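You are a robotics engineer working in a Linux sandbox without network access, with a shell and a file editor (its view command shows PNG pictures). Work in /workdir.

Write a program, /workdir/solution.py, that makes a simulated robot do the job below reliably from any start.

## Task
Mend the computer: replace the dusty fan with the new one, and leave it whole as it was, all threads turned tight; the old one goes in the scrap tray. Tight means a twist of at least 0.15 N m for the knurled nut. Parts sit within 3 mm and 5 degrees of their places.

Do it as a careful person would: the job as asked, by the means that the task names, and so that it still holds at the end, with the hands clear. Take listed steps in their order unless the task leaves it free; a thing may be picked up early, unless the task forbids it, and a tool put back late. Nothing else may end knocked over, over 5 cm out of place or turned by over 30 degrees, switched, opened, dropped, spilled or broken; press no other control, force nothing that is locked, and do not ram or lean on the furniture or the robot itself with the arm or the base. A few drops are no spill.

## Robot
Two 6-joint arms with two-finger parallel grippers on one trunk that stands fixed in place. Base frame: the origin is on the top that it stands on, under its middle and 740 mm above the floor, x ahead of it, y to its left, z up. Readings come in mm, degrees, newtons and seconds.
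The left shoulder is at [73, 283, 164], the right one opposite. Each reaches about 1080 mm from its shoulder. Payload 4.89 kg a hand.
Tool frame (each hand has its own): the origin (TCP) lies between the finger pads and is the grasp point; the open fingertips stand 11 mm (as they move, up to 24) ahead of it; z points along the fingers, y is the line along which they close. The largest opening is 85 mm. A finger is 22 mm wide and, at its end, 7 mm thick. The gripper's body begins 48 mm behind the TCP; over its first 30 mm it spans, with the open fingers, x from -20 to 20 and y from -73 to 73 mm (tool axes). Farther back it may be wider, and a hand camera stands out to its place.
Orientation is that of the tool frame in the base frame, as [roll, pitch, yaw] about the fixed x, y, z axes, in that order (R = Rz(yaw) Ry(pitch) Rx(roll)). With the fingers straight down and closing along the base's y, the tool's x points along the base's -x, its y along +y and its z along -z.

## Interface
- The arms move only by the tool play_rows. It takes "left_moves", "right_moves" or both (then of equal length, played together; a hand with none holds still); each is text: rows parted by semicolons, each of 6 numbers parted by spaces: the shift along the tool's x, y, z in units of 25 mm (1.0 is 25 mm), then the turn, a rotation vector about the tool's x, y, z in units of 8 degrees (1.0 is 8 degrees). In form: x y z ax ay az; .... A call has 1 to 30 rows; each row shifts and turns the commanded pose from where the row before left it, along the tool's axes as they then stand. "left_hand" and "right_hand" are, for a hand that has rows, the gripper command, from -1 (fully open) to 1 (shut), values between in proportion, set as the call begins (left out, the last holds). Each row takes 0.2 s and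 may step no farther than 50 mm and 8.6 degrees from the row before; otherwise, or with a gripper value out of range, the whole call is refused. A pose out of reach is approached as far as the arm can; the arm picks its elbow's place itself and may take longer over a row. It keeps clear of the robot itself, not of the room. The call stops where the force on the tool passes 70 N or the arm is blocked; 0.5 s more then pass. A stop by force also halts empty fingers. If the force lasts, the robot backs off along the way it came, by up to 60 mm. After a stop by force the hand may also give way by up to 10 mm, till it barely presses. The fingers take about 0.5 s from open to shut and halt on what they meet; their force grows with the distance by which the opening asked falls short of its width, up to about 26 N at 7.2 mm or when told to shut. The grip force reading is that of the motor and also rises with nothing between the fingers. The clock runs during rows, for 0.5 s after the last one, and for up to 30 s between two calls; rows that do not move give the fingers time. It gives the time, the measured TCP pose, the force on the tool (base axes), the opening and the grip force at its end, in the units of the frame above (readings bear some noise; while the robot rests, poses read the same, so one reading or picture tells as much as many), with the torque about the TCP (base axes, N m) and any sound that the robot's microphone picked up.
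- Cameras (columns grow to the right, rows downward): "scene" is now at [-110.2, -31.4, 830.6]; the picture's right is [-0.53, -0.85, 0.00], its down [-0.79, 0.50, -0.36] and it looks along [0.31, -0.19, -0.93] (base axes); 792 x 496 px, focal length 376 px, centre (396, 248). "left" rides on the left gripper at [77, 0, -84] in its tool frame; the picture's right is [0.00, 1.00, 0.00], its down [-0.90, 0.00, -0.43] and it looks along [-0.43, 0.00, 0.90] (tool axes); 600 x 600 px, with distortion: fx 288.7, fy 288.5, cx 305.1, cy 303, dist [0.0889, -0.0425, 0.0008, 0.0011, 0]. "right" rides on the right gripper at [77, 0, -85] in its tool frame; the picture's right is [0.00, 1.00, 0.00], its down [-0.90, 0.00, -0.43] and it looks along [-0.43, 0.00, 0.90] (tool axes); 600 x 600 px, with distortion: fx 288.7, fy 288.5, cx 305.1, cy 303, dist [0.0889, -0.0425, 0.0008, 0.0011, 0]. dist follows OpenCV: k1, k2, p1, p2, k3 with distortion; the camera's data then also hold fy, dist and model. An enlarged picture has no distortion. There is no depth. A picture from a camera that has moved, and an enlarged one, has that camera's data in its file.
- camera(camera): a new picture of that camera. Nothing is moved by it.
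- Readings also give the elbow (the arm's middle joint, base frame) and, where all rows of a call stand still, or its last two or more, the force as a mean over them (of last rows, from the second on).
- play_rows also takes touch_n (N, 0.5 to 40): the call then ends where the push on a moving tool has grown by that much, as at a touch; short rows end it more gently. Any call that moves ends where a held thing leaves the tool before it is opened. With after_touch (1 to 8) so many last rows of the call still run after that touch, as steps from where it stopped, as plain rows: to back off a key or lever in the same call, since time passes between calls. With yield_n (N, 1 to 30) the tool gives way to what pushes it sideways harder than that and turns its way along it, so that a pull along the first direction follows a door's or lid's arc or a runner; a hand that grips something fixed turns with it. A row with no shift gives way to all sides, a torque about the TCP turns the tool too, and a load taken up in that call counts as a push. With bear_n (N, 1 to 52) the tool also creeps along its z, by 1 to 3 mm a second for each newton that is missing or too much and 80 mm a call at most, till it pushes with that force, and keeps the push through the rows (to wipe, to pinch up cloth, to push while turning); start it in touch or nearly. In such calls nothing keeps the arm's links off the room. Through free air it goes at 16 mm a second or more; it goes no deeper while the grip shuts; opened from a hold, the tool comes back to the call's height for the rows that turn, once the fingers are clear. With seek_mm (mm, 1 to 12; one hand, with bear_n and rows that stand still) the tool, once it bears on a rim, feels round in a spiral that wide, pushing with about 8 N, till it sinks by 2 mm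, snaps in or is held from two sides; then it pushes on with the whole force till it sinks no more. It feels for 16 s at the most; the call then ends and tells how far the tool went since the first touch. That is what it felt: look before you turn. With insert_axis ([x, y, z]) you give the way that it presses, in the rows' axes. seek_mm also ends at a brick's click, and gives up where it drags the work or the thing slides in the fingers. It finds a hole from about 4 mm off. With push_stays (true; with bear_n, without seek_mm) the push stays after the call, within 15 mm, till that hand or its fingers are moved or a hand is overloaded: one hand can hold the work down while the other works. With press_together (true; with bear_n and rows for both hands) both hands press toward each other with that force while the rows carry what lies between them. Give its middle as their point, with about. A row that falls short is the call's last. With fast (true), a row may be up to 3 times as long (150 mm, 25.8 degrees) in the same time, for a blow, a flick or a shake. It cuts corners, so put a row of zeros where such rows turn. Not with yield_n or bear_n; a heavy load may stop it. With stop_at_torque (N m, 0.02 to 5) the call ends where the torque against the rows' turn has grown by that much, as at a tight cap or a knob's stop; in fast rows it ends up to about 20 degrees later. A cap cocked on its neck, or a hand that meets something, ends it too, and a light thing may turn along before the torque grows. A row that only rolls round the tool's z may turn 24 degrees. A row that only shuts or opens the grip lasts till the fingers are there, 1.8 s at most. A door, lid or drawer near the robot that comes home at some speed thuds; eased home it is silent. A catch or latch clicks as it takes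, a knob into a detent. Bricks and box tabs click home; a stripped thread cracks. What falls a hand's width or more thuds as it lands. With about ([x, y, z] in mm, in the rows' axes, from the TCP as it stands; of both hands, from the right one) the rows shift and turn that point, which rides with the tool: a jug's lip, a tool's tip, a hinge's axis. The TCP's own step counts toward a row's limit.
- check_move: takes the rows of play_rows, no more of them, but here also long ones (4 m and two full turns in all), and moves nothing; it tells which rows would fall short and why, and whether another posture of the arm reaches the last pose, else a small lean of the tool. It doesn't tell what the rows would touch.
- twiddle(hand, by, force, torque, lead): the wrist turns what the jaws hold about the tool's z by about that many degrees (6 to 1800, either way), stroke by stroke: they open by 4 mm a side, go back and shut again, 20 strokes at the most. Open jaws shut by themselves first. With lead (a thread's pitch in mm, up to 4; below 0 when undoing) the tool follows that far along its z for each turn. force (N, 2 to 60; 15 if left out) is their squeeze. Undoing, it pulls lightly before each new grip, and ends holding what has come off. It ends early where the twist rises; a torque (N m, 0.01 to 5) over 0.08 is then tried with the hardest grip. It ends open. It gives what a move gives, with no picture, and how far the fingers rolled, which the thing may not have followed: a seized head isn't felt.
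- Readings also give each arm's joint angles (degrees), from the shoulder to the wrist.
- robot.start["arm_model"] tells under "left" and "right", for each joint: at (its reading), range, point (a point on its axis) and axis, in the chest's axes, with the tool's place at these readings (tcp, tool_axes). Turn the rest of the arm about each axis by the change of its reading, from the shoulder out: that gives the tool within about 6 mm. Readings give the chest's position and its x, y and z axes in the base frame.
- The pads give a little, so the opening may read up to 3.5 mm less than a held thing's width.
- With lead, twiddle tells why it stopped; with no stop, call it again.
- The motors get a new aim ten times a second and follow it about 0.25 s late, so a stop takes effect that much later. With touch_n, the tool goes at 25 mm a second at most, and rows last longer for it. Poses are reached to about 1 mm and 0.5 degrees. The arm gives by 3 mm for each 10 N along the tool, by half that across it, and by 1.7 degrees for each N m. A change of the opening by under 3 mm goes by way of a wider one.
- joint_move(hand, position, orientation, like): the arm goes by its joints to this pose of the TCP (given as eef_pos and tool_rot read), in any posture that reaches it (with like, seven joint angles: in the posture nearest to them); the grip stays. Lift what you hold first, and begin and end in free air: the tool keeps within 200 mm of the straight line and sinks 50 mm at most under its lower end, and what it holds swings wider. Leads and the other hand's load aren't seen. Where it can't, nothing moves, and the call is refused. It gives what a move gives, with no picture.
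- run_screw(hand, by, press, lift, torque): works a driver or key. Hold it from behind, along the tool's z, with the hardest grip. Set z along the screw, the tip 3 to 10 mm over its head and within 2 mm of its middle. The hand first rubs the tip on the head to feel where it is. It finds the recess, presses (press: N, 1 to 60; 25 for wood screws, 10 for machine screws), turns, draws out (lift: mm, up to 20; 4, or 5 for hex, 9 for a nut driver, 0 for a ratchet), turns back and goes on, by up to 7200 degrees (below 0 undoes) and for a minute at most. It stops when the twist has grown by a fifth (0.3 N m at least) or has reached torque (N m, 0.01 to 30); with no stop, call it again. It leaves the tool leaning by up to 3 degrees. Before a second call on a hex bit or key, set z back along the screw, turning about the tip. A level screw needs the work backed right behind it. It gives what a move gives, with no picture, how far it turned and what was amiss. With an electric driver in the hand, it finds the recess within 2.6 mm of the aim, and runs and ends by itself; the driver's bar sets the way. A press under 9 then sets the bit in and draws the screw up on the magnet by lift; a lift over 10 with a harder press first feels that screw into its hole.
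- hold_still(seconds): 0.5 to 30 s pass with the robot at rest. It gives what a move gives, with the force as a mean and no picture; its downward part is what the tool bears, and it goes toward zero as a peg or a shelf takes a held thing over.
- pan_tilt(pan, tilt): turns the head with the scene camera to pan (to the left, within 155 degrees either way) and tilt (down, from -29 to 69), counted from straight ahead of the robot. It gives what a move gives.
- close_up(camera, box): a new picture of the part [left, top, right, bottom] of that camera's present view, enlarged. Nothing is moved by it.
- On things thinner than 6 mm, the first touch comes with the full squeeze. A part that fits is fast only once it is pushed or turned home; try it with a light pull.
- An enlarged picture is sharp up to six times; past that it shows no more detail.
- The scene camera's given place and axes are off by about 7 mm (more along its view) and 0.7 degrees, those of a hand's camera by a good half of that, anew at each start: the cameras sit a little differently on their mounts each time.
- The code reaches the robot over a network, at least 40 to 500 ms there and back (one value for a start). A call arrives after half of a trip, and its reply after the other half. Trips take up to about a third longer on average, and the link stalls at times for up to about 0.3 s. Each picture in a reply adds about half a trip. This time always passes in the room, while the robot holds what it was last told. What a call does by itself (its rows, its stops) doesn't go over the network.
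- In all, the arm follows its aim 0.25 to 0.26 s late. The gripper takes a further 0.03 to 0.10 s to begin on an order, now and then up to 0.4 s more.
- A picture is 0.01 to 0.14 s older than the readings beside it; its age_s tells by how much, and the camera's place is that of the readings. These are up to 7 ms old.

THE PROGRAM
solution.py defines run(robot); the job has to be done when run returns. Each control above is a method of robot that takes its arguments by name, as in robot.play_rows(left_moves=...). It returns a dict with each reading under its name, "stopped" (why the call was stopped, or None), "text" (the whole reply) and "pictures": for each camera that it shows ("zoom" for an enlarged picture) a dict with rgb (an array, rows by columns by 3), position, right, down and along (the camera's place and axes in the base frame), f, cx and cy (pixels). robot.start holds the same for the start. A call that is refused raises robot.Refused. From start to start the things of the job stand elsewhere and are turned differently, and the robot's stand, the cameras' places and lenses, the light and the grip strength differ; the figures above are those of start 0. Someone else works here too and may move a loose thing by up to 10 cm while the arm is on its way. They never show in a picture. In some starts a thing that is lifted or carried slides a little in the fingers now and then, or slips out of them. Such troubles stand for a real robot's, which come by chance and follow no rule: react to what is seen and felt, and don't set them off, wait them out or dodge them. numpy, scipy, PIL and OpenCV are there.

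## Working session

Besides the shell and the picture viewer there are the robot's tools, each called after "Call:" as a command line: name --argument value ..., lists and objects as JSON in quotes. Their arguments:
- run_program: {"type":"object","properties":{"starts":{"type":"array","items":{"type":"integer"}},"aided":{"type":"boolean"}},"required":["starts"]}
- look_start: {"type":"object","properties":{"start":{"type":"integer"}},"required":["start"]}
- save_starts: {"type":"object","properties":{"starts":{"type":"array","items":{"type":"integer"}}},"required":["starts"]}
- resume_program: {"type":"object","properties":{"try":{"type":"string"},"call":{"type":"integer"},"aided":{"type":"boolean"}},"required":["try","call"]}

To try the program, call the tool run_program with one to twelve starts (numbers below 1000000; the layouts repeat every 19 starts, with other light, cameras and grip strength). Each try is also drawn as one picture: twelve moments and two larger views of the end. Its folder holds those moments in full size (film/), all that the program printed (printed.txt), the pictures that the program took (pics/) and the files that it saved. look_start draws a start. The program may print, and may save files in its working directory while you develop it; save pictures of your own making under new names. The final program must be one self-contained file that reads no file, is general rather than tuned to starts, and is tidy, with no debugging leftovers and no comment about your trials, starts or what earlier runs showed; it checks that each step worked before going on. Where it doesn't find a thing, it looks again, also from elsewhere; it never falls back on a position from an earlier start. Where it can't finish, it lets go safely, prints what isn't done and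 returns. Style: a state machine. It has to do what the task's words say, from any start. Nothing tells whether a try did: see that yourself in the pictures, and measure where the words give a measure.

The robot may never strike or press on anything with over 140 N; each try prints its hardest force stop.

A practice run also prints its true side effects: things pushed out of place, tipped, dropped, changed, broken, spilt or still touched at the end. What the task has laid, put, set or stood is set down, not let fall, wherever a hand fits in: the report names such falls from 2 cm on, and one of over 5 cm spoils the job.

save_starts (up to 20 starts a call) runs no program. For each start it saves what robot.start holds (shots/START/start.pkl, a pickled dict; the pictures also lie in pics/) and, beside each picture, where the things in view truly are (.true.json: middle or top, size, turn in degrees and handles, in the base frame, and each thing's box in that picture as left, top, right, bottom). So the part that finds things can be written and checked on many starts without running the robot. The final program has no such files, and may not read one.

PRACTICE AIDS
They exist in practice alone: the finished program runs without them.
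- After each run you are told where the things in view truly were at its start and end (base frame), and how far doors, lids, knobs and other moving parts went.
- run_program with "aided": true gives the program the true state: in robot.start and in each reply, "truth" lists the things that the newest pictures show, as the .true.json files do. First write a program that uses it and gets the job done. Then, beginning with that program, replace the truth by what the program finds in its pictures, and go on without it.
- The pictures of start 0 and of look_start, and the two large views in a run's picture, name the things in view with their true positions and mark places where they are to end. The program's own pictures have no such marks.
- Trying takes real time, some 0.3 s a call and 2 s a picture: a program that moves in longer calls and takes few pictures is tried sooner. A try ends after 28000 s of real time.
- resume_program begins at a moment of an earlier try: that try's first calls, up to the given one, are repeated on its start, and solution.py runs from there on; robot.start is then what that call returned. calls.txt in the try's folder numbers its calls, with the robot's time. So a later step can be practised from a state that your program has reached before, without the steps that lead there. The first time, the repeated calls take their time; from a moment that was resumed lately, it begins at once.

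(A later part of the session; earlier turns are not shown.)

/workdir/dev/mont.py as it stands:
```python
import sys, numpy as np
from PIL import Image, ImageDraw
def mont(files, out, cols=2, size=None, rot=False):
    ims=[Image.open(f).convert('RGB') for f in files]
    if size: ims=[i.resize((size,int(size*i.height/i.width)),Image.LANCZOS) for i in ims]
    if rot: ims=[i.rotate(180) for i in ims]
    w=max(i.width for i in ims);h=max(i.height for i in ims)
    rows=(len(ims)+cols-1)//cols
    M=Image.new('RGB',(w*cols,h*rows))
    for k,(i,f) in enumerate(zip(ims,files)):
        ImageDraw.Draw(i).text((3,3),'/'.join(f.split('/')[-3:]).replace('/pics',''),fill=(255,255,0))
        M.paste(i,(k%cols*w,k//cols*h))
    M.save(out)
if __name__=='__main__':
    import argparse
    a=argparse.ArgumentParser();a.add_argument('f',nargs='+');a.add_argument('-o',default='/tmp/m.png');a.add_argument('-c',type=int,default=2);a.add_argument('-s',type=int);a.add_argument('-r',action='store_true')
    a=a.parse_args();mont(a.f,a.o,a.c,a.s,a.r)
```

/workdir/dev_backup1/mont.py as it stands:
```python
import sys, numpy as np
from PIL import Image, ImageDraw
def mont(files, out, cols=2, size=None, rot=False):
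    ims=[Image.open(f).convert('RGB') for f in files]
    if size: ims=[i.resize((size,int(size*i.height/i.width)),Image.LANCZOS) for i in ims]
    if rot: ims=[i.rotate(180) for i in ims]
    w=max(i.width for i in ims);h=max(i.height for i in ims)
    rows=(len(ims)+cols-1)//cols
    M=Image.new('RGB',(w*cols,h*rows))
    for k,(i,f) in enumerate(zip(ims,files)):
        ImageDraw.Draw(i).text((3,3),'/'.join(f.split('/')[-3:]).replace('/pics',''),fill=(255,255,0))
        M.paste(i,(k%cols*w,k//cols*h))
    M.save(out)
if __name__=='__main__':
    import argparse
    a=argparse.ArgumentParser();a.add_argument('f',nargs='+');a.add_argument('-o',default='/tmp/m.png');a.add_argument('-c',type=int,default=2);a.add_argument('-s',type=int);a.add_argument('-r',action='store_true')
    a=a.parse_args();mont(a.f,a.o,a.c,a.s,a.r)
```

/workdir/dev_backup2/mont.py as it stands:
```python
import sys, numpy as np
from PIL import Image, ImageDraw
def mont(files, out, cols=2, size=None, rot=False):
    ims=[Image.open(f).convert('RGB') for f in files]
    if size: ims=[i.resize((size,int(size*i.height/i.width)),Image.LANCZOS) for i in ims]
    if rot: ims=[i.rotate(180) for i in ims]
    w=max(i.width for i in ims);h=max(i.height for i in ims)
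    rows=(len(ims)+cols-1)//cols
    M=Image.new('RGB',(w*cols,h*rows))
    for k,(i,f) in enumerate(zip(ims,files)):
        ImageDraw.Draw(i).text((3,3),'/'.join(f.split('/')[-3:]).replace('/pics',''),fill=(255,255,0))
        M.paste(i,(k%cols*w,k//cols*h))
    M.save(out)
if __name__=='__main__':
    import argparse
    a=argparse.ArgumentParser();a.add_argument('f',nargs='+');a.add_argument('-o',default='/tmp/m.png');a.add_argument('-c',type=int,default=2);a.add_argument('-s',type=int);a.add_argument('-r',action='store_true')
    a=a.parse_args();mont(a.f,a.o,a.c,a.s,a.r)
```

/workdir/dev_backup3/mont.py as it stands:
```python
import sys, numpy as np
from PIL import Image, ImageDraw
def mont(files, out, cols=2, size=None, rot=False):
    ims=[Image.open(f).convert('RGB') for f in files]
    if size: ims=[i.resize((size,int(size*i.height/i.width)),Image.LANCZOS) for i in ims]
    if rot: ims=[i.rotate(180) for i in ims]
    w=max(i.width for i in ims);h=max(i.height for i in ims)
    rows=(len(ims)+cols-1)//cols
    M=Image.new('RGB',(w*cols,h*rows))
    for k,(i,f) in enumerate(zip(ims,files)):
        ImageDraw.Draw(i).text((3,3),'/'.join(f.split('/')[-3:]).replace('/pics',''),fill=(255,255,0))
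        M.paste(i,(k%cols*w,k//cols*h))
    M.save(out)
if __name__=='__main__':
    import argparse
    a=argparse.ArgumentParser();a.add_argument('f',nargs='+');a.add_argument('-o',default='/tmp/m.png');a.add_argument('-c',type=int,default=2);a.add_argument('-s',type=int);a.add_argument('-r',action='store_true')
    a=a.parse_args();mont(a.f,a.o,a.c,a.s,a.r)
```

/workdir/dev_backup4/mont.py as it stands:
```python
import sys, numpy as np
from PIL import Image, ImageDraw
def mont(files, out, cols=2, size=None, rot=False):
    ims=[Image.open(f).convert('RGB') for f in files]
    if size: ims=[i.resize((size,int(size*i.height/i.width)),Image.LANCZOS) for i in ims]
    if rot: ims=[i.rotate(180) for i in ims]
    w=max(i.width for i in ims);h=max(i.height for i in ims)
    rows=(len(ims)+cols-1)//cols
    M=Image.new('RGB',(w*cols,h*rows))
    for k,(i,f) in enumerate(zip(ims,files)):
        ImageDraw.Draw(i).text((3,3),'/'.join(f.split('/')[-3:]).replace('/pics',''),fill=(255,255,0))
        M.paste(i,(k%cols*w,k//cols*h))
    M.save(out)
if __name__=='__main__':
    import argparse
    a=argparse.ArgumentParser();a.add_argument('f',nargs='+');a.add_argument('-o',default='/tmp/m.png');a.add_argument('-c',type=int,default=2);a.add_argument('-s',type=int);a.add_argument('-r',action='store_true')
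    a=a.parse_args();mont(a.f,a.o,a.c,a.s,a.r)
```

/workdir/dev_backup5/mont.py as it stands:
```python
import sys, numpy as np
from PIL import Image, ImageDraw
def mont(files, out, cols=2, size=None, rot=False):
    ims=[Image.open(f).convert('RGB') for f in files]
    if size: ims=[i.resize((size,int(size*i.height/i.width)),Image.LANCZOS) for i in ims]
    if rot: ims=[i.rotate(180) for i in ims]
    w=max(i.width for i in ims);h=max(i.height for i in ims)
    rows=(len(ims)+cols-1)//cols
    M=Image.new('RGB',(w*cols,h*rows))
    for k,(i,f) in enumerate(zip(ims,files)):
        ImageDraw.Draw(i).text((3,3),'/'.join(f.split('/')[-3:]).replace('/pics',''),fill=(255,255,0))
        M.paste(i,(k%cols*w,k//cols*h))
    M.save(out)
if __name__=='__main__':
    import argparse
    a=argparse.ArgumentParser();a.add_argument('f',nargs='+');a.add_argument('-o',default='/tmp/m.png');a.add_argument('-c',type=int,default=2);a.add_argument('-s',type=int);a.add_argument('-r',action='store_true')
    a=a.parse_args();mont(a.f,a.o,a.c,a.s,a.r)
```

View /tmp/m200.png

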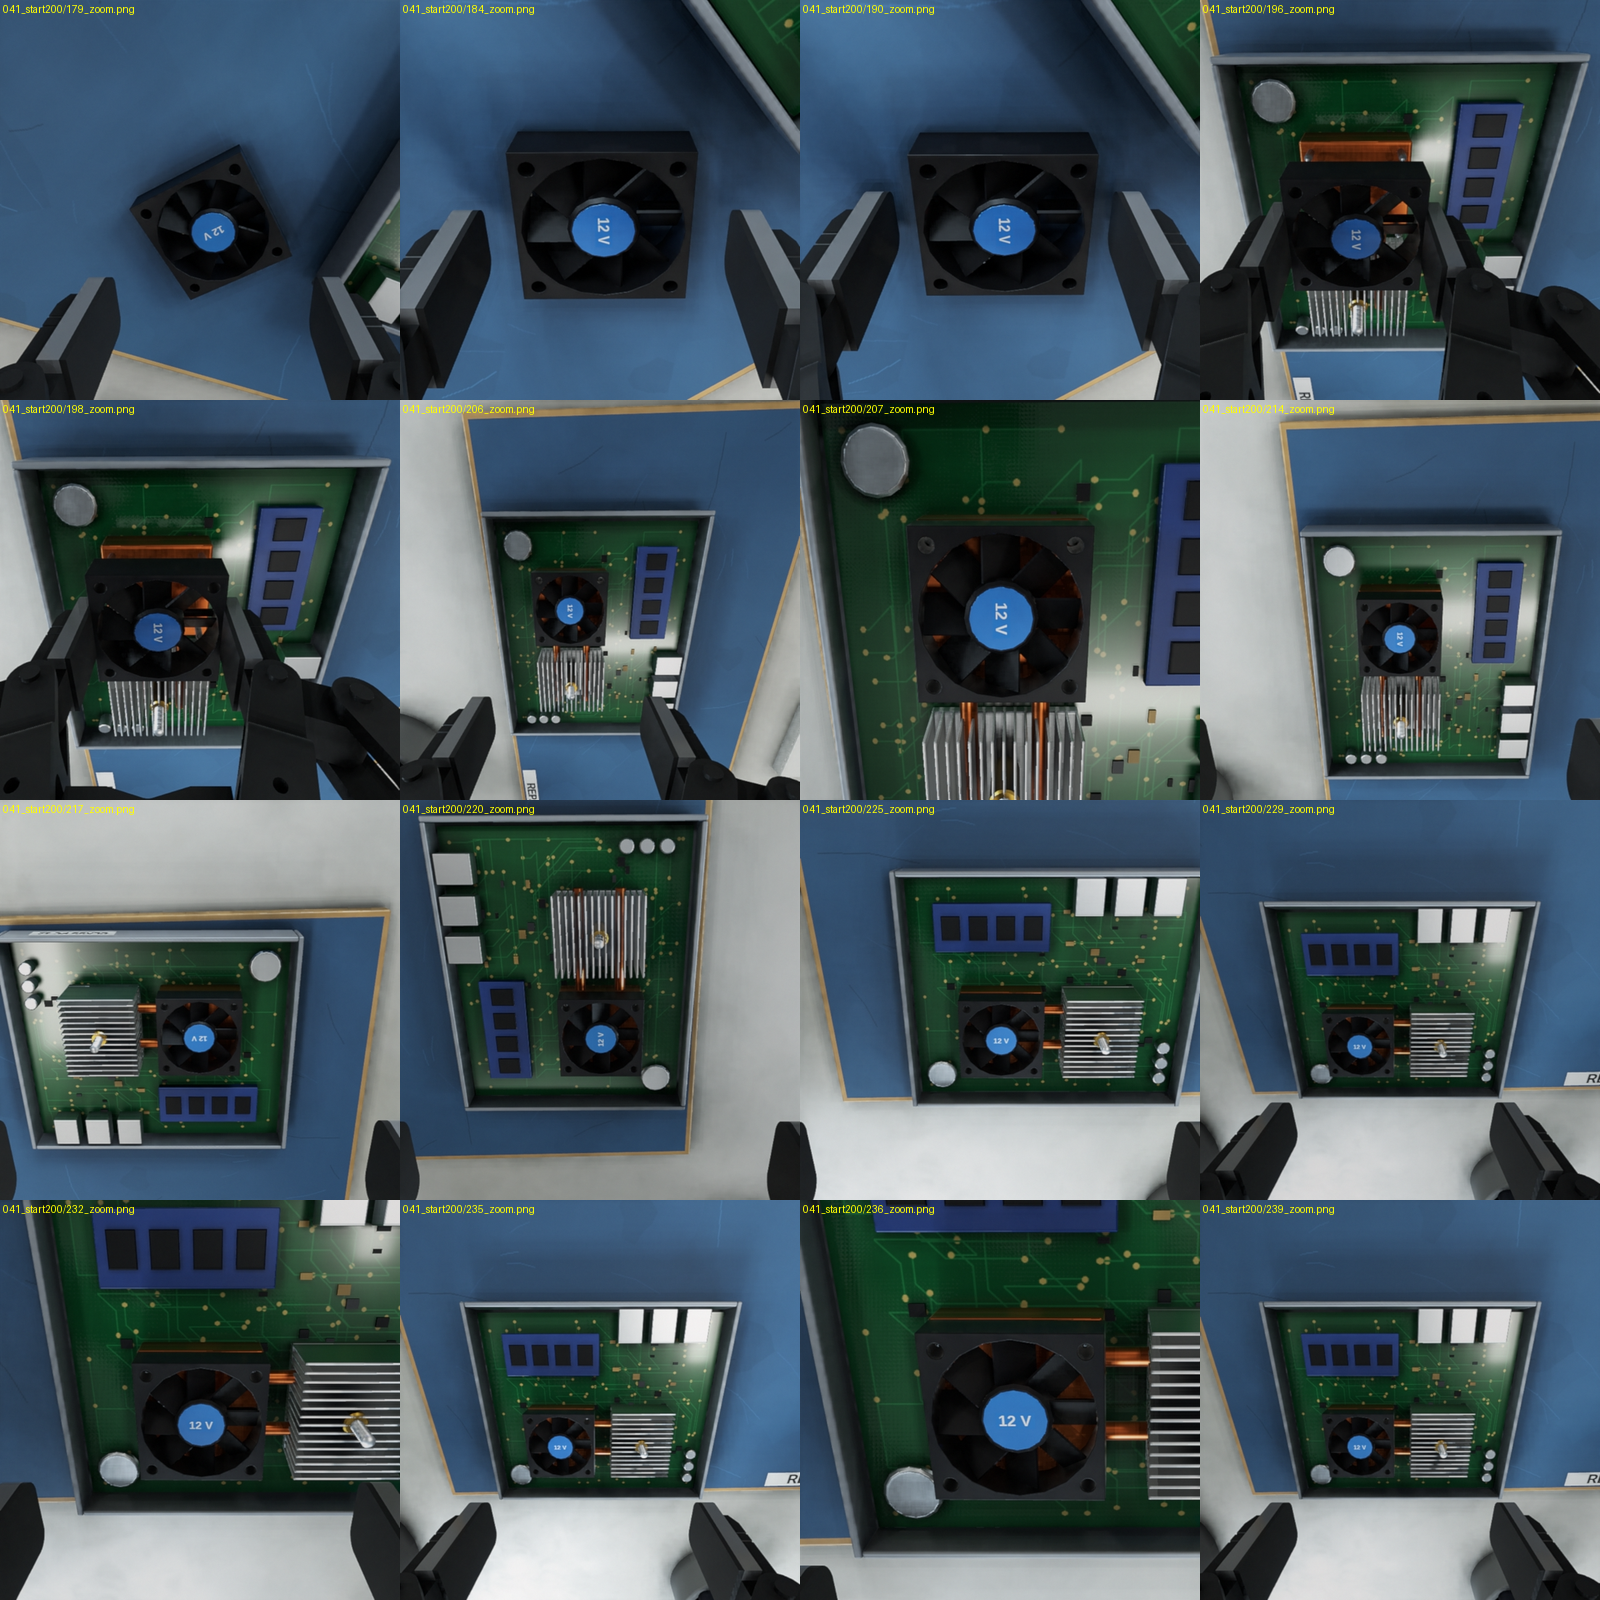

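View /tmp/m206.png

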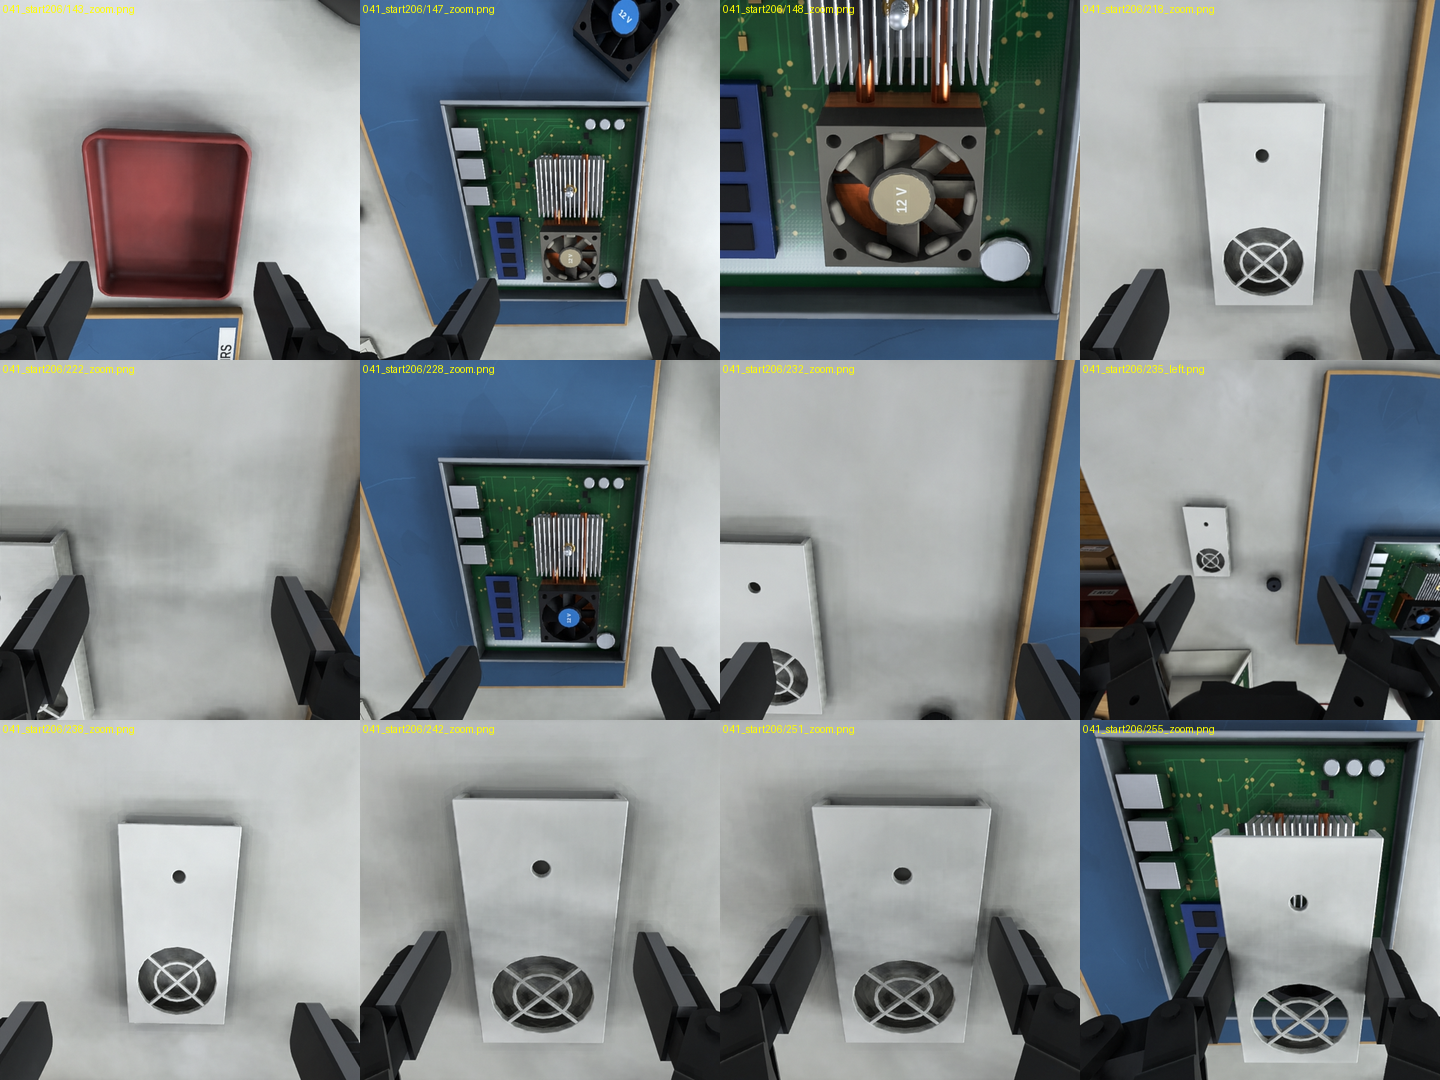

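Call:
run_program --starts '[210,211,212,213,214,215,216,217,218]'

```text
start 210: the program ran to its end; ended at 558 s after 353 calls; force stops 0; side effects: none; picture: runs/043_start210/film.png
truly, at the start (base frame, mm): fan middle [204.0, -62.0, 18.0], turned -9.0 degrees; air duct middle [196.0, 82.0, 46.0], turned -90.0 degrees; knurled nut middle [196.0, 50.0, 60.0], turned -90.0 degrees; dusty fan middle [196.0, 110.0, 43.0], turned -90.0 degrees; vice jaw middle [790.0, 149.0, 130.0], slid to -0.0 (shut 0.0, open 80.0); vice screw bar middle [790.0, 75.0, 106.0], turned to 0.0 degrees (shut 0.0, open 200.0); computer leaflet middle [556.0, 465.0, 133.0], turned -90.0 degrees
truly, at the end (base frame, mm): fan middle [195.0, 112.0, 43.0], turned -92.0 degrees; air duct middle [195.0, 84.0, 46.0], turned -92.0 degrees; knurled nut middle [194.0, 52.0, 60.0], turned 114.0 degrees; dusty fan middle [171.0, -279.0, 12.0], turned -143.0 degrees; scrap tray top [171.0, -279.0, 4.0], turned -83.0 degrees; computer leaflet middle [556.0, 465.0, 133.0], turned -90.0 degrees; red patch lead middle [320.0, 480.0, 2.0]; yellow patch lead middle [320.0, 544.0, 2.0]; black patch lead middle [320.0, 608.0, 2.0]
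truly, parts that move: vice jaw slides from 0 (shut) to 80 (open) mm: -0 at the start, -0 to -0 on the way, -0 at the end; vice screw bar turns from 0 (shut) to 200 (open) degrees: 0 at the start, 0 to 0 on the way, 0 at the end
The fan is replaced, the computer is whole and the nut is tight.

start 211: the program ran to its end; ended at 559 s after 354 calls; force stops 0; side effects: none; picture: runs/043_start211/film.png
truly, at the start (base frame, mm): fan middle [158.0, -90.0, 18.0], turned 133.0 degrees; air duct middle [196.0, 132.0, 46.0], turned -90.0 degrees; knurled nut middle [196.0, 100.0, 60.0], turned -90.0 degrees; dusty fan middle [196.0, 160.0, 43.0], turned -90.0 degrees; scrap tray top [219.0, -237.0, 4.0], turned -97.0 degrees; computer leaflet middle [556.0, 515.0, 133.0], turned -90.0 degrees; vice jaw middle [790.0, 200.0, 130.0], slid to -0.0 (shut 0.0, open 80.0); lab balance tare button middle [930.0, 501.0, 121.0], slid to -0.0 (shut 0.0, open 2.0); vice screw bar middle [790.0, 125.0, 106.0], turned to 0.0 degrees (shut 0.0, open 200.0); red patch lead middle [320.0, 530.0, 2.0]; lab balance side door middle [971.0, 620.0, 252.0], slid to 0.0 (shut 0.0, open 108.0); yellow patch lead middle [320.0, 594.0, 2.0]
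truly, at the end (base frame, mm): fan middle [192.0, 166.0, 43.0], turned -93.0 degrees; air duct middle [192.0, 137.0, 46.0], turned -93.0 degrees; knurled nut middle [190.0, 106.0, 60.0], turned 114.0 degrees; dusty fan middle [220.0, -238.0, 12.0], turned -158.0 degrees; scrap tray top [219.0, -237.0, 4.0], turned -97.0 degrees; computer leaflet middle [556.0, 515.0, 133.0], turned -90.0 degrees; red patch lead middle [320.0, 530.0, 2.0]; yellow patch lead middle [320.0, 594.0, 2.0]
truly, parts that move: vice jaw slides from 0 (shut) to 80 (open) mm: -0 at the start, -0 to -0 on the way, -0 at the end; lab balance tare button slides from 0 (shut) to 2 (open) mm: -0 at the start, -0 to -0 on the way, -0 at the end; vice screw bar turns from 0 (shut) to 200 (open) degrees: 0 at the start, 0 to 0 on the way, 0 at the end; lab balance side door slides from 0 (shut) to 108 (open) mm: 0 at the start, 0 to 0 on the way, 0 at the end
Trying to fit the new fan: the new fan has slipped out of the fingers.
The fan is replaced, the computer is whole and the nut is tight.

start 212: the program ran to its end; ended at 457 s after 335 calls; force stops 0; side effects: none; picture: runs/043_start212/film.png
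truly, at the start (base frame, mm): fan middle [151.0, -183.0, 18.0], turned 59.0 degrees; air duct middle [196.0, 32.0, 46.0], turned -90.0 degrees; knurled nut middle [196.0, 0.0, 60.0], turned -90.0 degrees; dusty fan middle [196.0, 60.0, 43.0], turned -90.0 degrees; vice screw bar middle [790.0, 25.0, 106.0], turned to 0.0 degrees (shut 0.0, open 200.0); vice jaw middle [790.0, 100.0, 130.0], slid to -0.0 (shut 0.0, open 80.0); scrap tray middle [183.0, -333.0, 13.0], turned -82.0 degrees
truly, at the end (base frame, mm): fan middle [194.0, 61.0, 43.0], turned -91.0 degrees; air duct middle [194.0, 34.0, 46.0], turned -91.0 degrees; knurled nut middle [193.0, 2.0, 60.0], turned 110.0 degrees; dusty fan middle [180.0, -333.0, 12.0], turned 158.0 degrees; scrap tray top [183.0, -333.0, 4.0], turned -82.0 degrees; computer leaflet middle [549.0, 408.0, 133.0], turned -90.0 degrees; red patch lead middle [320.0, 430.0, 2.0]; yellow patch lead middle [320.0, 494.0, 2.0]; black patch lead middle [320.0, 558.0, 2.0]
truly, parts that move: vice screw bar turns from 0 (shut) to 200 (open) degrees: 0 at the start, 0 to 0 on the way, 0 at the end; vice jaw slides from 0 (shut) to 80 (open) mm: -0 at the start, -0 to -0 on the way, -0 at the end
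The fan is replaced, the computer is whole and the nut is tight.

start 213: the program ran to its end; ended at 441 s after 316 calls; force stops 0; side effects: none; picture: runs/043_start213/film.png
truly, at the start (base frame, mm): fan middle [267.0, -96.0, 18.0], turned -133.0 degrees; air duct middle [196.0, 132.0, 46.0], turned -90.0 degrees; knurled nut middle [196.0, 100.0, 60.0], turned -90.0 degrees; dusty fan middle [196.0, 160.0, 43.0], turned -90.0 degrees; scrap tray top [198.0, -232.0, 4.0], turned -76.0 degrees; computer leaflet middle [556.0, 515.0, 133.0], turned -90.0 degrees; vice jaw middle [790.0, 200.0, 130.0], slid to -0.0 (shut 0.0, open 80.0); vice screw bar middle [790.0, 125.0, 106.0], turned to 0.0 degrees (shut 0.0, open 200.0); red patch lead middle [320.0, 530.0, 2.0]; yellow patch lead middle [320.0, 594.0, 2.0]; repair board middle [249.0, 70.0, 5.0], turned -90.0 degrees
truly, at the end (base frame, mm): fan middle [195.0, 162.0, 43.0], turned -92.0 degrees; air duct middle [194.0, 135.0, 46.0], turned -92.0 degrees; knurled nut middle [193.0, 102.0, 60.0], turned 120.0 degrees; dusty fan middle [198.0, -233.0, 12.0], turned -137.0 degrees; scrap tray top [198.0, -232.0, 4.0], turned -76.0 degrees; computer leaflet middle [556.0, 515.0, 133.0], turned -90.0 degrees; red patch lead middle [320.0, 530.0, 2.0]; yellow patch lead middle [320.0, 594.0, 2.0]
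truly, parts that move: vice jaw slides from 0 (shut) to 80 (open) mm: -0 at the start, -0 to -0 on the way, -0 at the end; vice screw bar turns from 0 (shut) to 200 (open) degrees: 0 at the start, 0 to 0 on the way, 0 at the end
The fan is replaced, the computer is whole and the nut is tight.

start 214: the program ran to its end; ended at 549 s after 341 calls; force stops 0; side effects: none; picture: runs/043_start214/film.png
truly, at the start (base frame, mm): fan middle [219.0, -97.0, 18.0], turned 5.0 degrees; air duct middle [146.0, 132.0, 46.0], turned -90.0 degrees; knurled nut middle [146.0, 100.0, 60.0], turned -90.0 degrees; dusty fan middle [146.0, 160.0, 43.0], turned -90.0 degrees; scrap tray top [151.0, -223.0, 4.0], turned -83.0 degrees; vice screw bar middle [740.0, 125.0, 106.0], turned to 0.0 degrees (shut 0.0, open 200.0); computer leaflet middle [506.0, 515.0, 133.0], turned -90.0 degrees; vice jaw middle [740.0, 199.0, 130.0], slid to -0.0 (shut 0.0, open 80.0); red patch lead middle [270.0, 530.0, 2.0]
truly, at the end (base frame, mm): fan middle [145.0, 162.0, 43.0], turned -92.0 degrees; air duct middle [145.0, 134.0, 46.0], turned -92.0 degrees; knurled nut middle [143.0, 102.0, 60.0], turned 114.0 degrees; dusty fan middle [150.0, -228.0, 12.0], turned -143.0 degrees; scrap tray top [151.0, -223.0, 4.0], turned -83.0 degrees; computer leaflet middle [506.0, 515.0, 133.0], turned -90.0 degrees; red patch lead middle [270.0, 530.0, 2.0]
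truly, parts that move: vice screw bar turns from 0 (shut) to 200 (open) degrees: 0 at the start, 0 to 0 on the way, 0 at the end; vice jaw slides from 0 (shut) to 80 (open) mm: -0 at the start, -0 to -0 on the way, -0 at the end
The fan is replaced, the computer is whole and the nut is tight.

start 215: the program ran to its end; ended at 508 s after 329 calls; force stops 0; side effects: none; picture: runs/043_start215/film.png
truly, at the start (base frame, mm): fan middle [171.0, -65.0, 18.0], turned 149.0 degrees; air duct middle [196.0, 82.0, 46.0], turned -90.0 degrees; knurled nut middle [196.0, 50.0, 60.0], turned -90.0 degrees; dusty fan middle [196.0, 110.0, 43.0], turned -90.0 degrees; scrap tray top [190.0, -287.0, 4.0], turned -100.0 degrees; computer leaflet middle [544.0, 474.0, 133.0], turned -90.0 degrees; vice jaw middle [790.0, 149.0, 130.0], slid to -0.0 (shut 0.0, open 80.0); vice screw bar middle [790.0, 75.0, 106.0], turned to 0.0 degrees (shut 0.0, open 200.0); red patch lead middle [320.0, 480.0, 2.0]; class computer middle [214.0, 80.0, 37.0], turned -90.0 degrees; repair board middle [249.0, 20.0, 5.0], turned -90.0 degrees; scrap tray middle [190.0, -287.0, 13.0], turned -100.0 degrees; yellow patch lead middle [320.0, 544.0, 2.0]
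truly, at the end (base frame, mm): fan middle [195.0, 111.0, 43.0], turned -92.0 degrees; air duct middle [194.0, 85.0, 46.0], turned -92.0 degrees; knurled nut middle [193.0, 52.0, 60.0], turned 115.0 degrees; dusty fan middle [189.0, -293.0, 12.0], turned -159.0 degrees; scrap tray top [190.0, -287.0, 4.0], turned -100.0 degrees; computer leaflet middle [544.0, 474.0, 133.0], turned -90.0 degrees; red patch lead middle [320.0, 480.0, 2.0]; yellow patch lead middle [320.0, 544.0, 2.0]; black patch lead middle [320.0, 608.0, 2.0]
truly, parts that move: vice jaw slides from 0 (shut) to 80 (open) mm: -0 at the start, -0 to -0 on the way, -0 at the end; vice screw bar turns from 0 (shut) to 200 (open) degrees: 0 at the start, 0 to 0 on the way, 0 at the end
The fan is replaced, the computer is whole and the nut is tight.

start 216: the program ran to its end; ended at 590 s after 380 calls; force stops 0; side effects: none; picture: runs/043_start216/film.png
truly, at the start (base frame, mm): fan middle [240.0, -27.0, 18.0], turned -9.0 degrees; air duct middle [196.0, 132.0, 46.0], turned -90.0 degrees; knurled nut middle [196.0, 100.0, 60.0], turned -90.0 degrees; dusty fan middle [196.0, 160.0, 43.0], turned -90.0 degrees; scrap tray top [194.0, -225.0, 4.0], turned -91.0 degrees; computer leaflet middle [556.0, 515.0, 133.0], turned -90.0 degrees; balance pan middle [870.0, 621.0, 153.0], turned 0.0 degrees; vice screw bar middle [790.0, 125.0, 106.0], turned to 0.0 degrees (shut 0.0, open 200.0); lab balance tare button middle [930.0, 501.0, 121.0], slid to -0.0 (shut 0.0, open 2.0); lab balance side door middle [972.0, 620.0, 252.0], slid to 0.0 (shut 0.0, open 108.0); vice jaw middle [790.0, 199.0, 130.0], slid to -0.0 (shut 0.0, open 80.0); red patch lead middle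 [320.0, 530.0, 2.0]
truly, at the end (base frame, mm): fan middle [195.0, 164.0, 43.0], turned -92.0 degrees; air duct middle [193.0, 135.0, 46.0], turned -92.0 degrees; knurled nut middle [192.0, 103.0, 60.0], turned 118.0 degrees; dusty fan middle [193.0, -224.0, 12.0], turned -151.0 degrees; scrap tray top [194.0, -225.0, 4.0], turned -91.0 degrees; computer leaflet middle [556.0, 515.0, 133.0], turned -90.0 degrees; red patch lead middle [320.0, 530.0, 2.0]; yellow patch lead middle [320.0, 594.0, 2.0]
truly, parts that move: vice screw bar turns from 0 (shut) to 200 (open) degrees: 0 at the start, 0 to 0 on the way, 0 at the end; lab balance tare button slides from 0 (shut) to 2 (open) mm: -0 at the start, -0 to -0 on the way, -0 at the end; lab balance side door slides from 0 (shut) to 108 (open) mm: 0 at the start, 0 to 0 on the way, 0 at the end; vice jaw slides from 0 (shut) to 80 (open) mm: -0 at the start, -0 to -0 on the way, -0 at the end
The fan is replaced, the computer is whole and the nut is tight.

start 217: the program ran to its end; ended at 928 s after 536 calls; force stops 0; side effects: none; picture: runs/043_start217/film.png
truly, at the start (base frame, mm): fan middle [244.0, -111.0, 18.0], turned 134.0 degrees; air duct middle [196.0, 132.0, 46.0], turned -90.0 degrees; knurled nut middle [196.0, 100.0, 60.0], turned -90.0 degrees; dusty fan middle [196.0, 160.0, 43.0], turned -90.0 degrees; scrap tray top [193.0, -223.0, 4.0], turned -90.0 degrees; computer leaflet middle [547.0, 529.0, 133.0], turned -90.0 degrees; vice jaw middle [790.0, 199.0, 130.0], slid to -0.0 (shut 0.0, open 80.0); red patch lead middle [320.0, 530.0, 2.0]; class computer middle [214.0, 130.0, 37.0], turned -90.0 degrees; vice screw bar middle [790.0, 125.0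, 106.0], turned to 0.0 degrees (shut 0.0, open 200.0); repair board middle [249.0, 70.0, 5.0], turned -90.0 degrees; yellow patch lead middle [320.0, 594.0, 2.0]
truly, at the end (base frame, mm): fan middle [195.0, 160.0, 43.0], turned -91.0 degrees; air duct middle [193.0, 132.0, 46.0], turned -92.0 degrees; knurled nut middle [193.0, 101.0, 60.0], turned 48.0 degrees; dusty fan middle [193.0, -223.0, 12.0], turned -149.0 degrees; scrap tray top [193.0, -223.0, 4.0], turned -90.0 degrees; computer leaflet middle [547.0, 529.0, 133.0], turned -90.0 degrees; red patch lead middle [320.0, 530.0, 2.0]; yellow patch lead middle [320.0, 594.0, 2.0]
truly, parts that move: vice jaw slides from 0 (shut) to 80 (open) mm: -0 at the start, -0 to -0 on the way, -0 at the end; vice screw bar turns from 0 (shut) to 200 (open) degrees: 0 at the start, 0 to 0 on the way, 0 at the end
Trying to put the nut aside: the nut has slipped out of the fingers.
Trying to put the nut aside: the fingers have missed the nut.
Trying to set the nut on its stud: the nut has slipped out of the fingers.
The fan is replaced, the computer is whole and the nut is tight.

start 218: the program ran to its end; ended at 524 s after 357 calls; force stops 0; side effects: none; picture: runs/043_start218/film.png
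truly, at the start (base frame, mm): fan middle [246.0, -76.0, 18.0], turned 154.0 degrees; air duct middle [246.0, 132.0, 46.0], turned -90.0 degrees; knurled nut middle [246.0, 100.0, 60.0], turned -90.0 degrees; dusty fan middle [246.0, 160.0, 43.0], turned -90.0 degrees; scrap tray top [266.0, -231.0, 4.0], turned -90.0 degrees; computer leaflet middle [606.0, 515.0, 133.0], turned -90.0 degrees; red patch lead middle [370.0, 530.0, 2.0]; vice jaw middle [840.0, 199.0, 130.0], slid to -0.0 (shut 0.0, open 80.0); yellow patch lead middle [370.0, 594.0, 2.0]; vice screw bar middle [840.0, 124.0, 106.0], turned to 0.0 degrees (shut 0.0, open 200.0); black patch lead middle [370.0, 658.0, 2.0]; balance pan middle [920.0, 621.0, 153.0], turned 0.0 degrees
truly, at the end (base frame, mm): fan middle [245.0, 160.0, 43.0], turned -91.0 degrees; air duct middle [244.0, 133.0, 46.0], turned -91.0 degrees; knurled nut middle [244.0, 101.0, 60.0], turned 124.0 degrees; dusty fan middle [265.0, -230.0, 12.0], turned -151.0 degrees; scrap tray top [266.0, -231.0, 4.0], turned -90.0 degrees; computer leaflet middle [606.0, 515.0, 133.0], turned -90.0 degrees; red patch lead middle [370.0, 530.0, 2.0]; yellow patch lead middle [370.0, 594.0, 2.0]
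truly, parts that move: vice jaw slides from 0 (shut) to 80 (open) mm: -0 at the start, -0 to -0 on the way, -0 at the end; vice screw bar turns from 0 (shut) to 200 (open) degrees: 0 at the start, 0 to 0 on the way, 0 at the end
Trying to fit the duct: the duct has slipped out of the fingers.
The fan is replaced, the computer is whole and the nut is tight.
```

```bash
cd /workdir; F=""; T=""; for d in runs/041_start* runs/043_start*; do F="$F $(ls $d/pics/*_zoom.png | tail -2 | head -1)"; T="$T $(ls $d/pics/*_zoom.png | tail -5 | head -1)"; done; python3 dev/mont.py $F -c 5 -s 300 -o /tmp/ends.png; python3 dev/mont.py $T -c 7 -s 200 -o /tmp/trays.png; tail -22 runs/043_start217/calls.txt
```

```text
515 902.7 s play_rows
516 903.7 s play_rows
517 904.0 s close_up
518 905.5 s play_rows
519 906.7 s play_rows
520 907.9 s play_rows
521 908.2 s check_move
522 911.9 s play_rows
523 912.2 s close_up
524 912.7 s check_move
525 914.1 s play_rows
526 914.4 s close_up
527 915.0 s check_move
528 918.8 s play_rows
529 919.1 s close_up
530 919.6 s close_up
531 920.2 s check_move
532 921.6 s play_rows
533 921.9 s close_up
534 922.4 s close_up
535 924.9 s play_rows
536 927.5 s play_rows
```

View /tmp/ends.png

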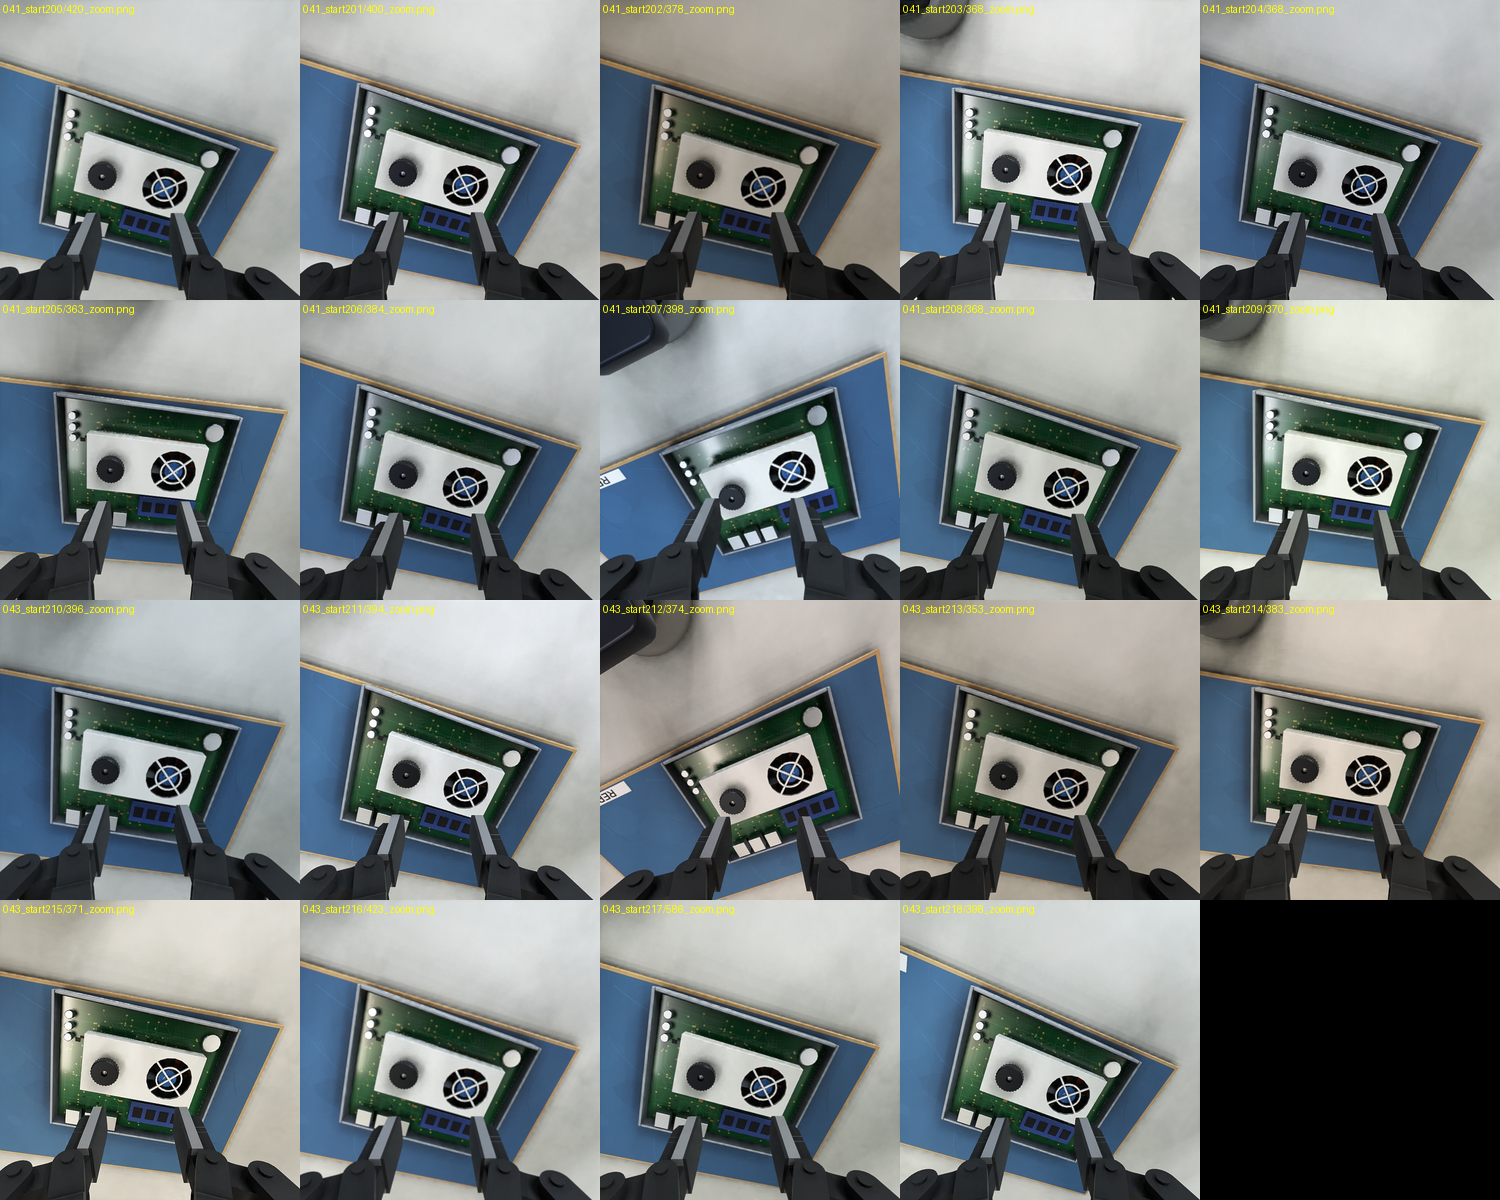

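View /tmp/trays.png

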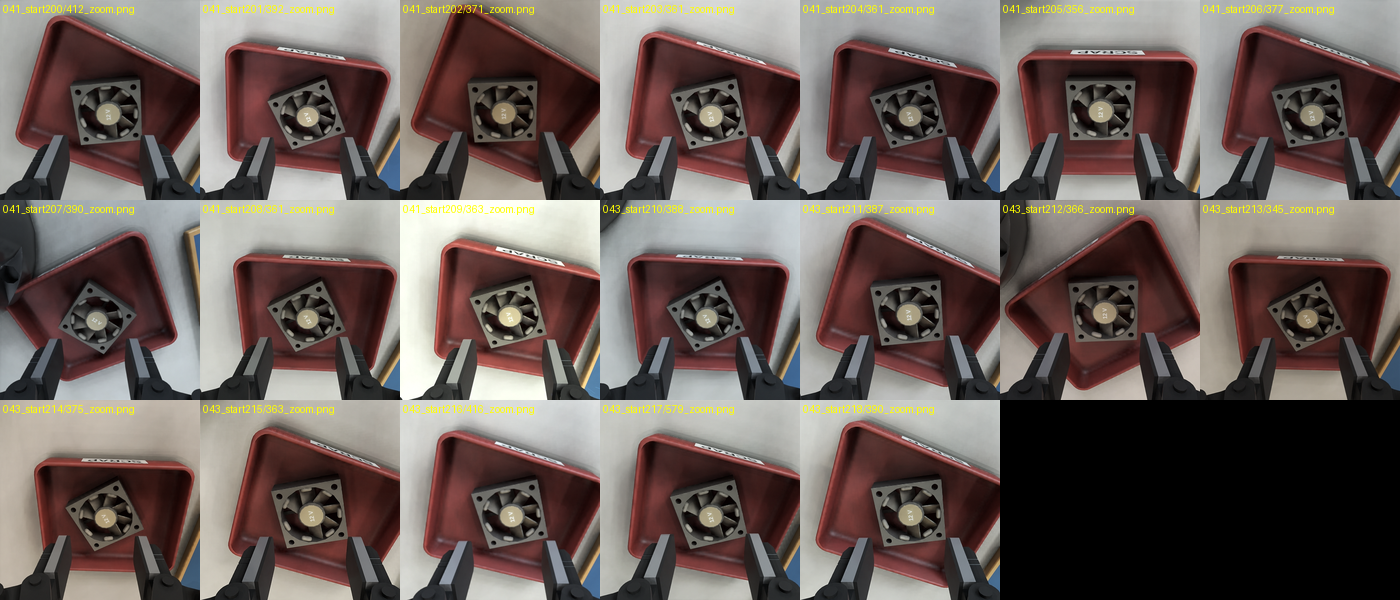

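```bash
cd /workdir; cat > solution.py <<'E'
Z = '0 0 0 0 0 0'
def run(robot):
    def yaw():
        r = robot.camera(camera='left')
        t = {t['name']: t for t in r['truth']}
        return t['knurled nut']['yaw'] - t['air duct']['yaw']
    def roll(deg, pace, **o):
        n = max(1, min(30, int(round(abs(deg) / pace))))
        return robot.play_rows(left_moves=';'.join(['0 0 0 0 0 %.4f' % (deg / n / 8)] * n), **o)
    left = yaw()
    r = robot.play_rows(left_moves=';'.join([Z] * 3), left_hand=1)
    print('as left', left, 'gap', r['left_finger_gap'])
    r = roll(-40, 2, stop_at_torque=0.15)
    print('loosen 0.15:', bool(r['stopped']), r['left_ft_torque'][2], yaw())
    for T in (0.15, 0.2, 0.25):
        roll(yaw() - left - 40, 6)
        r = roll(60, 2, stop_at_torque=T)
        print('T', T, 'stopped', bool(r['stopped']), 'at', yaw())
    robot.play_rows(left_moves=';'.join([Z] * 3), left_hand=0)
E
```

```text
(no output)
```

Call:
resume_program --try "runs/043_start217" --call 520 --aided true

```text
start 217: the program ran to its end; ended at 944 s after 17 calls; force stops 0; side effects: none; picture: runs/044_start217/film.png
truly, at the start (base frame, mm): fan middle [244.0, -111.0, 18.0], turned 134.0 degrees; air duct middle [196.0, 132.0, 46.0], turned -90.0 degrees; knurled nut middle [196.0, 100.0, 60.0], turned -90.0 degrees; dusty fan middle [196.0, 160.0, 43.0], turned -90.0 degrees; scrap tray top [193.0, -223.0, 4.0], turned -90.0 degrees; computer leaflet middle [547.0, 529.0, 133.0], turned -90.0 degrees; vice jaw middle [790.0, 199.0, 130.0], slid to -0.0 (shut 0.0, open 80.0); red patch lead middle [320.0, 530.0, 2.0]; class computer middle [214.0, 130.0, 37.0], turned -90.0 degrees; vice screw bar middle [790.0, 125.0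, 106.0], turned to 0.0 degrees (shut 0.0, open 200.0); repair board middle [249.0, 70.0, 5.0], turned -90.0 degrees; yellow patch lead middle [320.0, 594.0, 2.0]
truly, at the end (base frame, mm): fan middle [194.0, 160.0, 43.0], turned -92.0 degrees; air duct middle [193.0, 133.0, 46.0], turned -92.0 degrees; knurled nut middle [193.0, 101.0, 60.0], turned 47.0 degrees; dusty fan middle [193.0, -223.0, 12.0], turned -149.0 degrees; scrap tray top [193.0, -223.0, 4.0], turned -90.0 degrees; class computer middle [212.0, 130.0, 37.0], turned -92.0 degrees; repair board middle [249.0, 69.0, 5.0], turned -90.0 degrees; scrap tray middle [193.0, -223.0, 13.0], turned -90.0 degrees; red banana plug middle [170.0, 510.0, 6.0], turned 94.0 degrees
truly, parts that move: vice jaw slides from 0 (shut) to 80 (open) mm: -0 at the start, -0 to -0 on the way, -0 at the end; vice screw bar turns from 0 (shut) to 200 (open) degrees: 0 at the start, 0 to 0 on the way, 0 at the end
as left 140.0 gap 24.9
loosen 0.15: True 0.08 142.0
T 0.15 stopped True at 150.0
T 0.2 stopped True at 145.0
T 0.25 stopped True at 139.0
```

```bash
cd /workdir; cp final_v1.py solution.py; cmp solution.py runs/043_start218/solution.py && cmp solution.py runs/041_start200/solution.py && echo "solution.py is the tested one"; wc -l solution.py; grep -nE 'truth|pickle|open\(' solution.py
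```

```text
solution.py is the tested one
1598 solution.py
```

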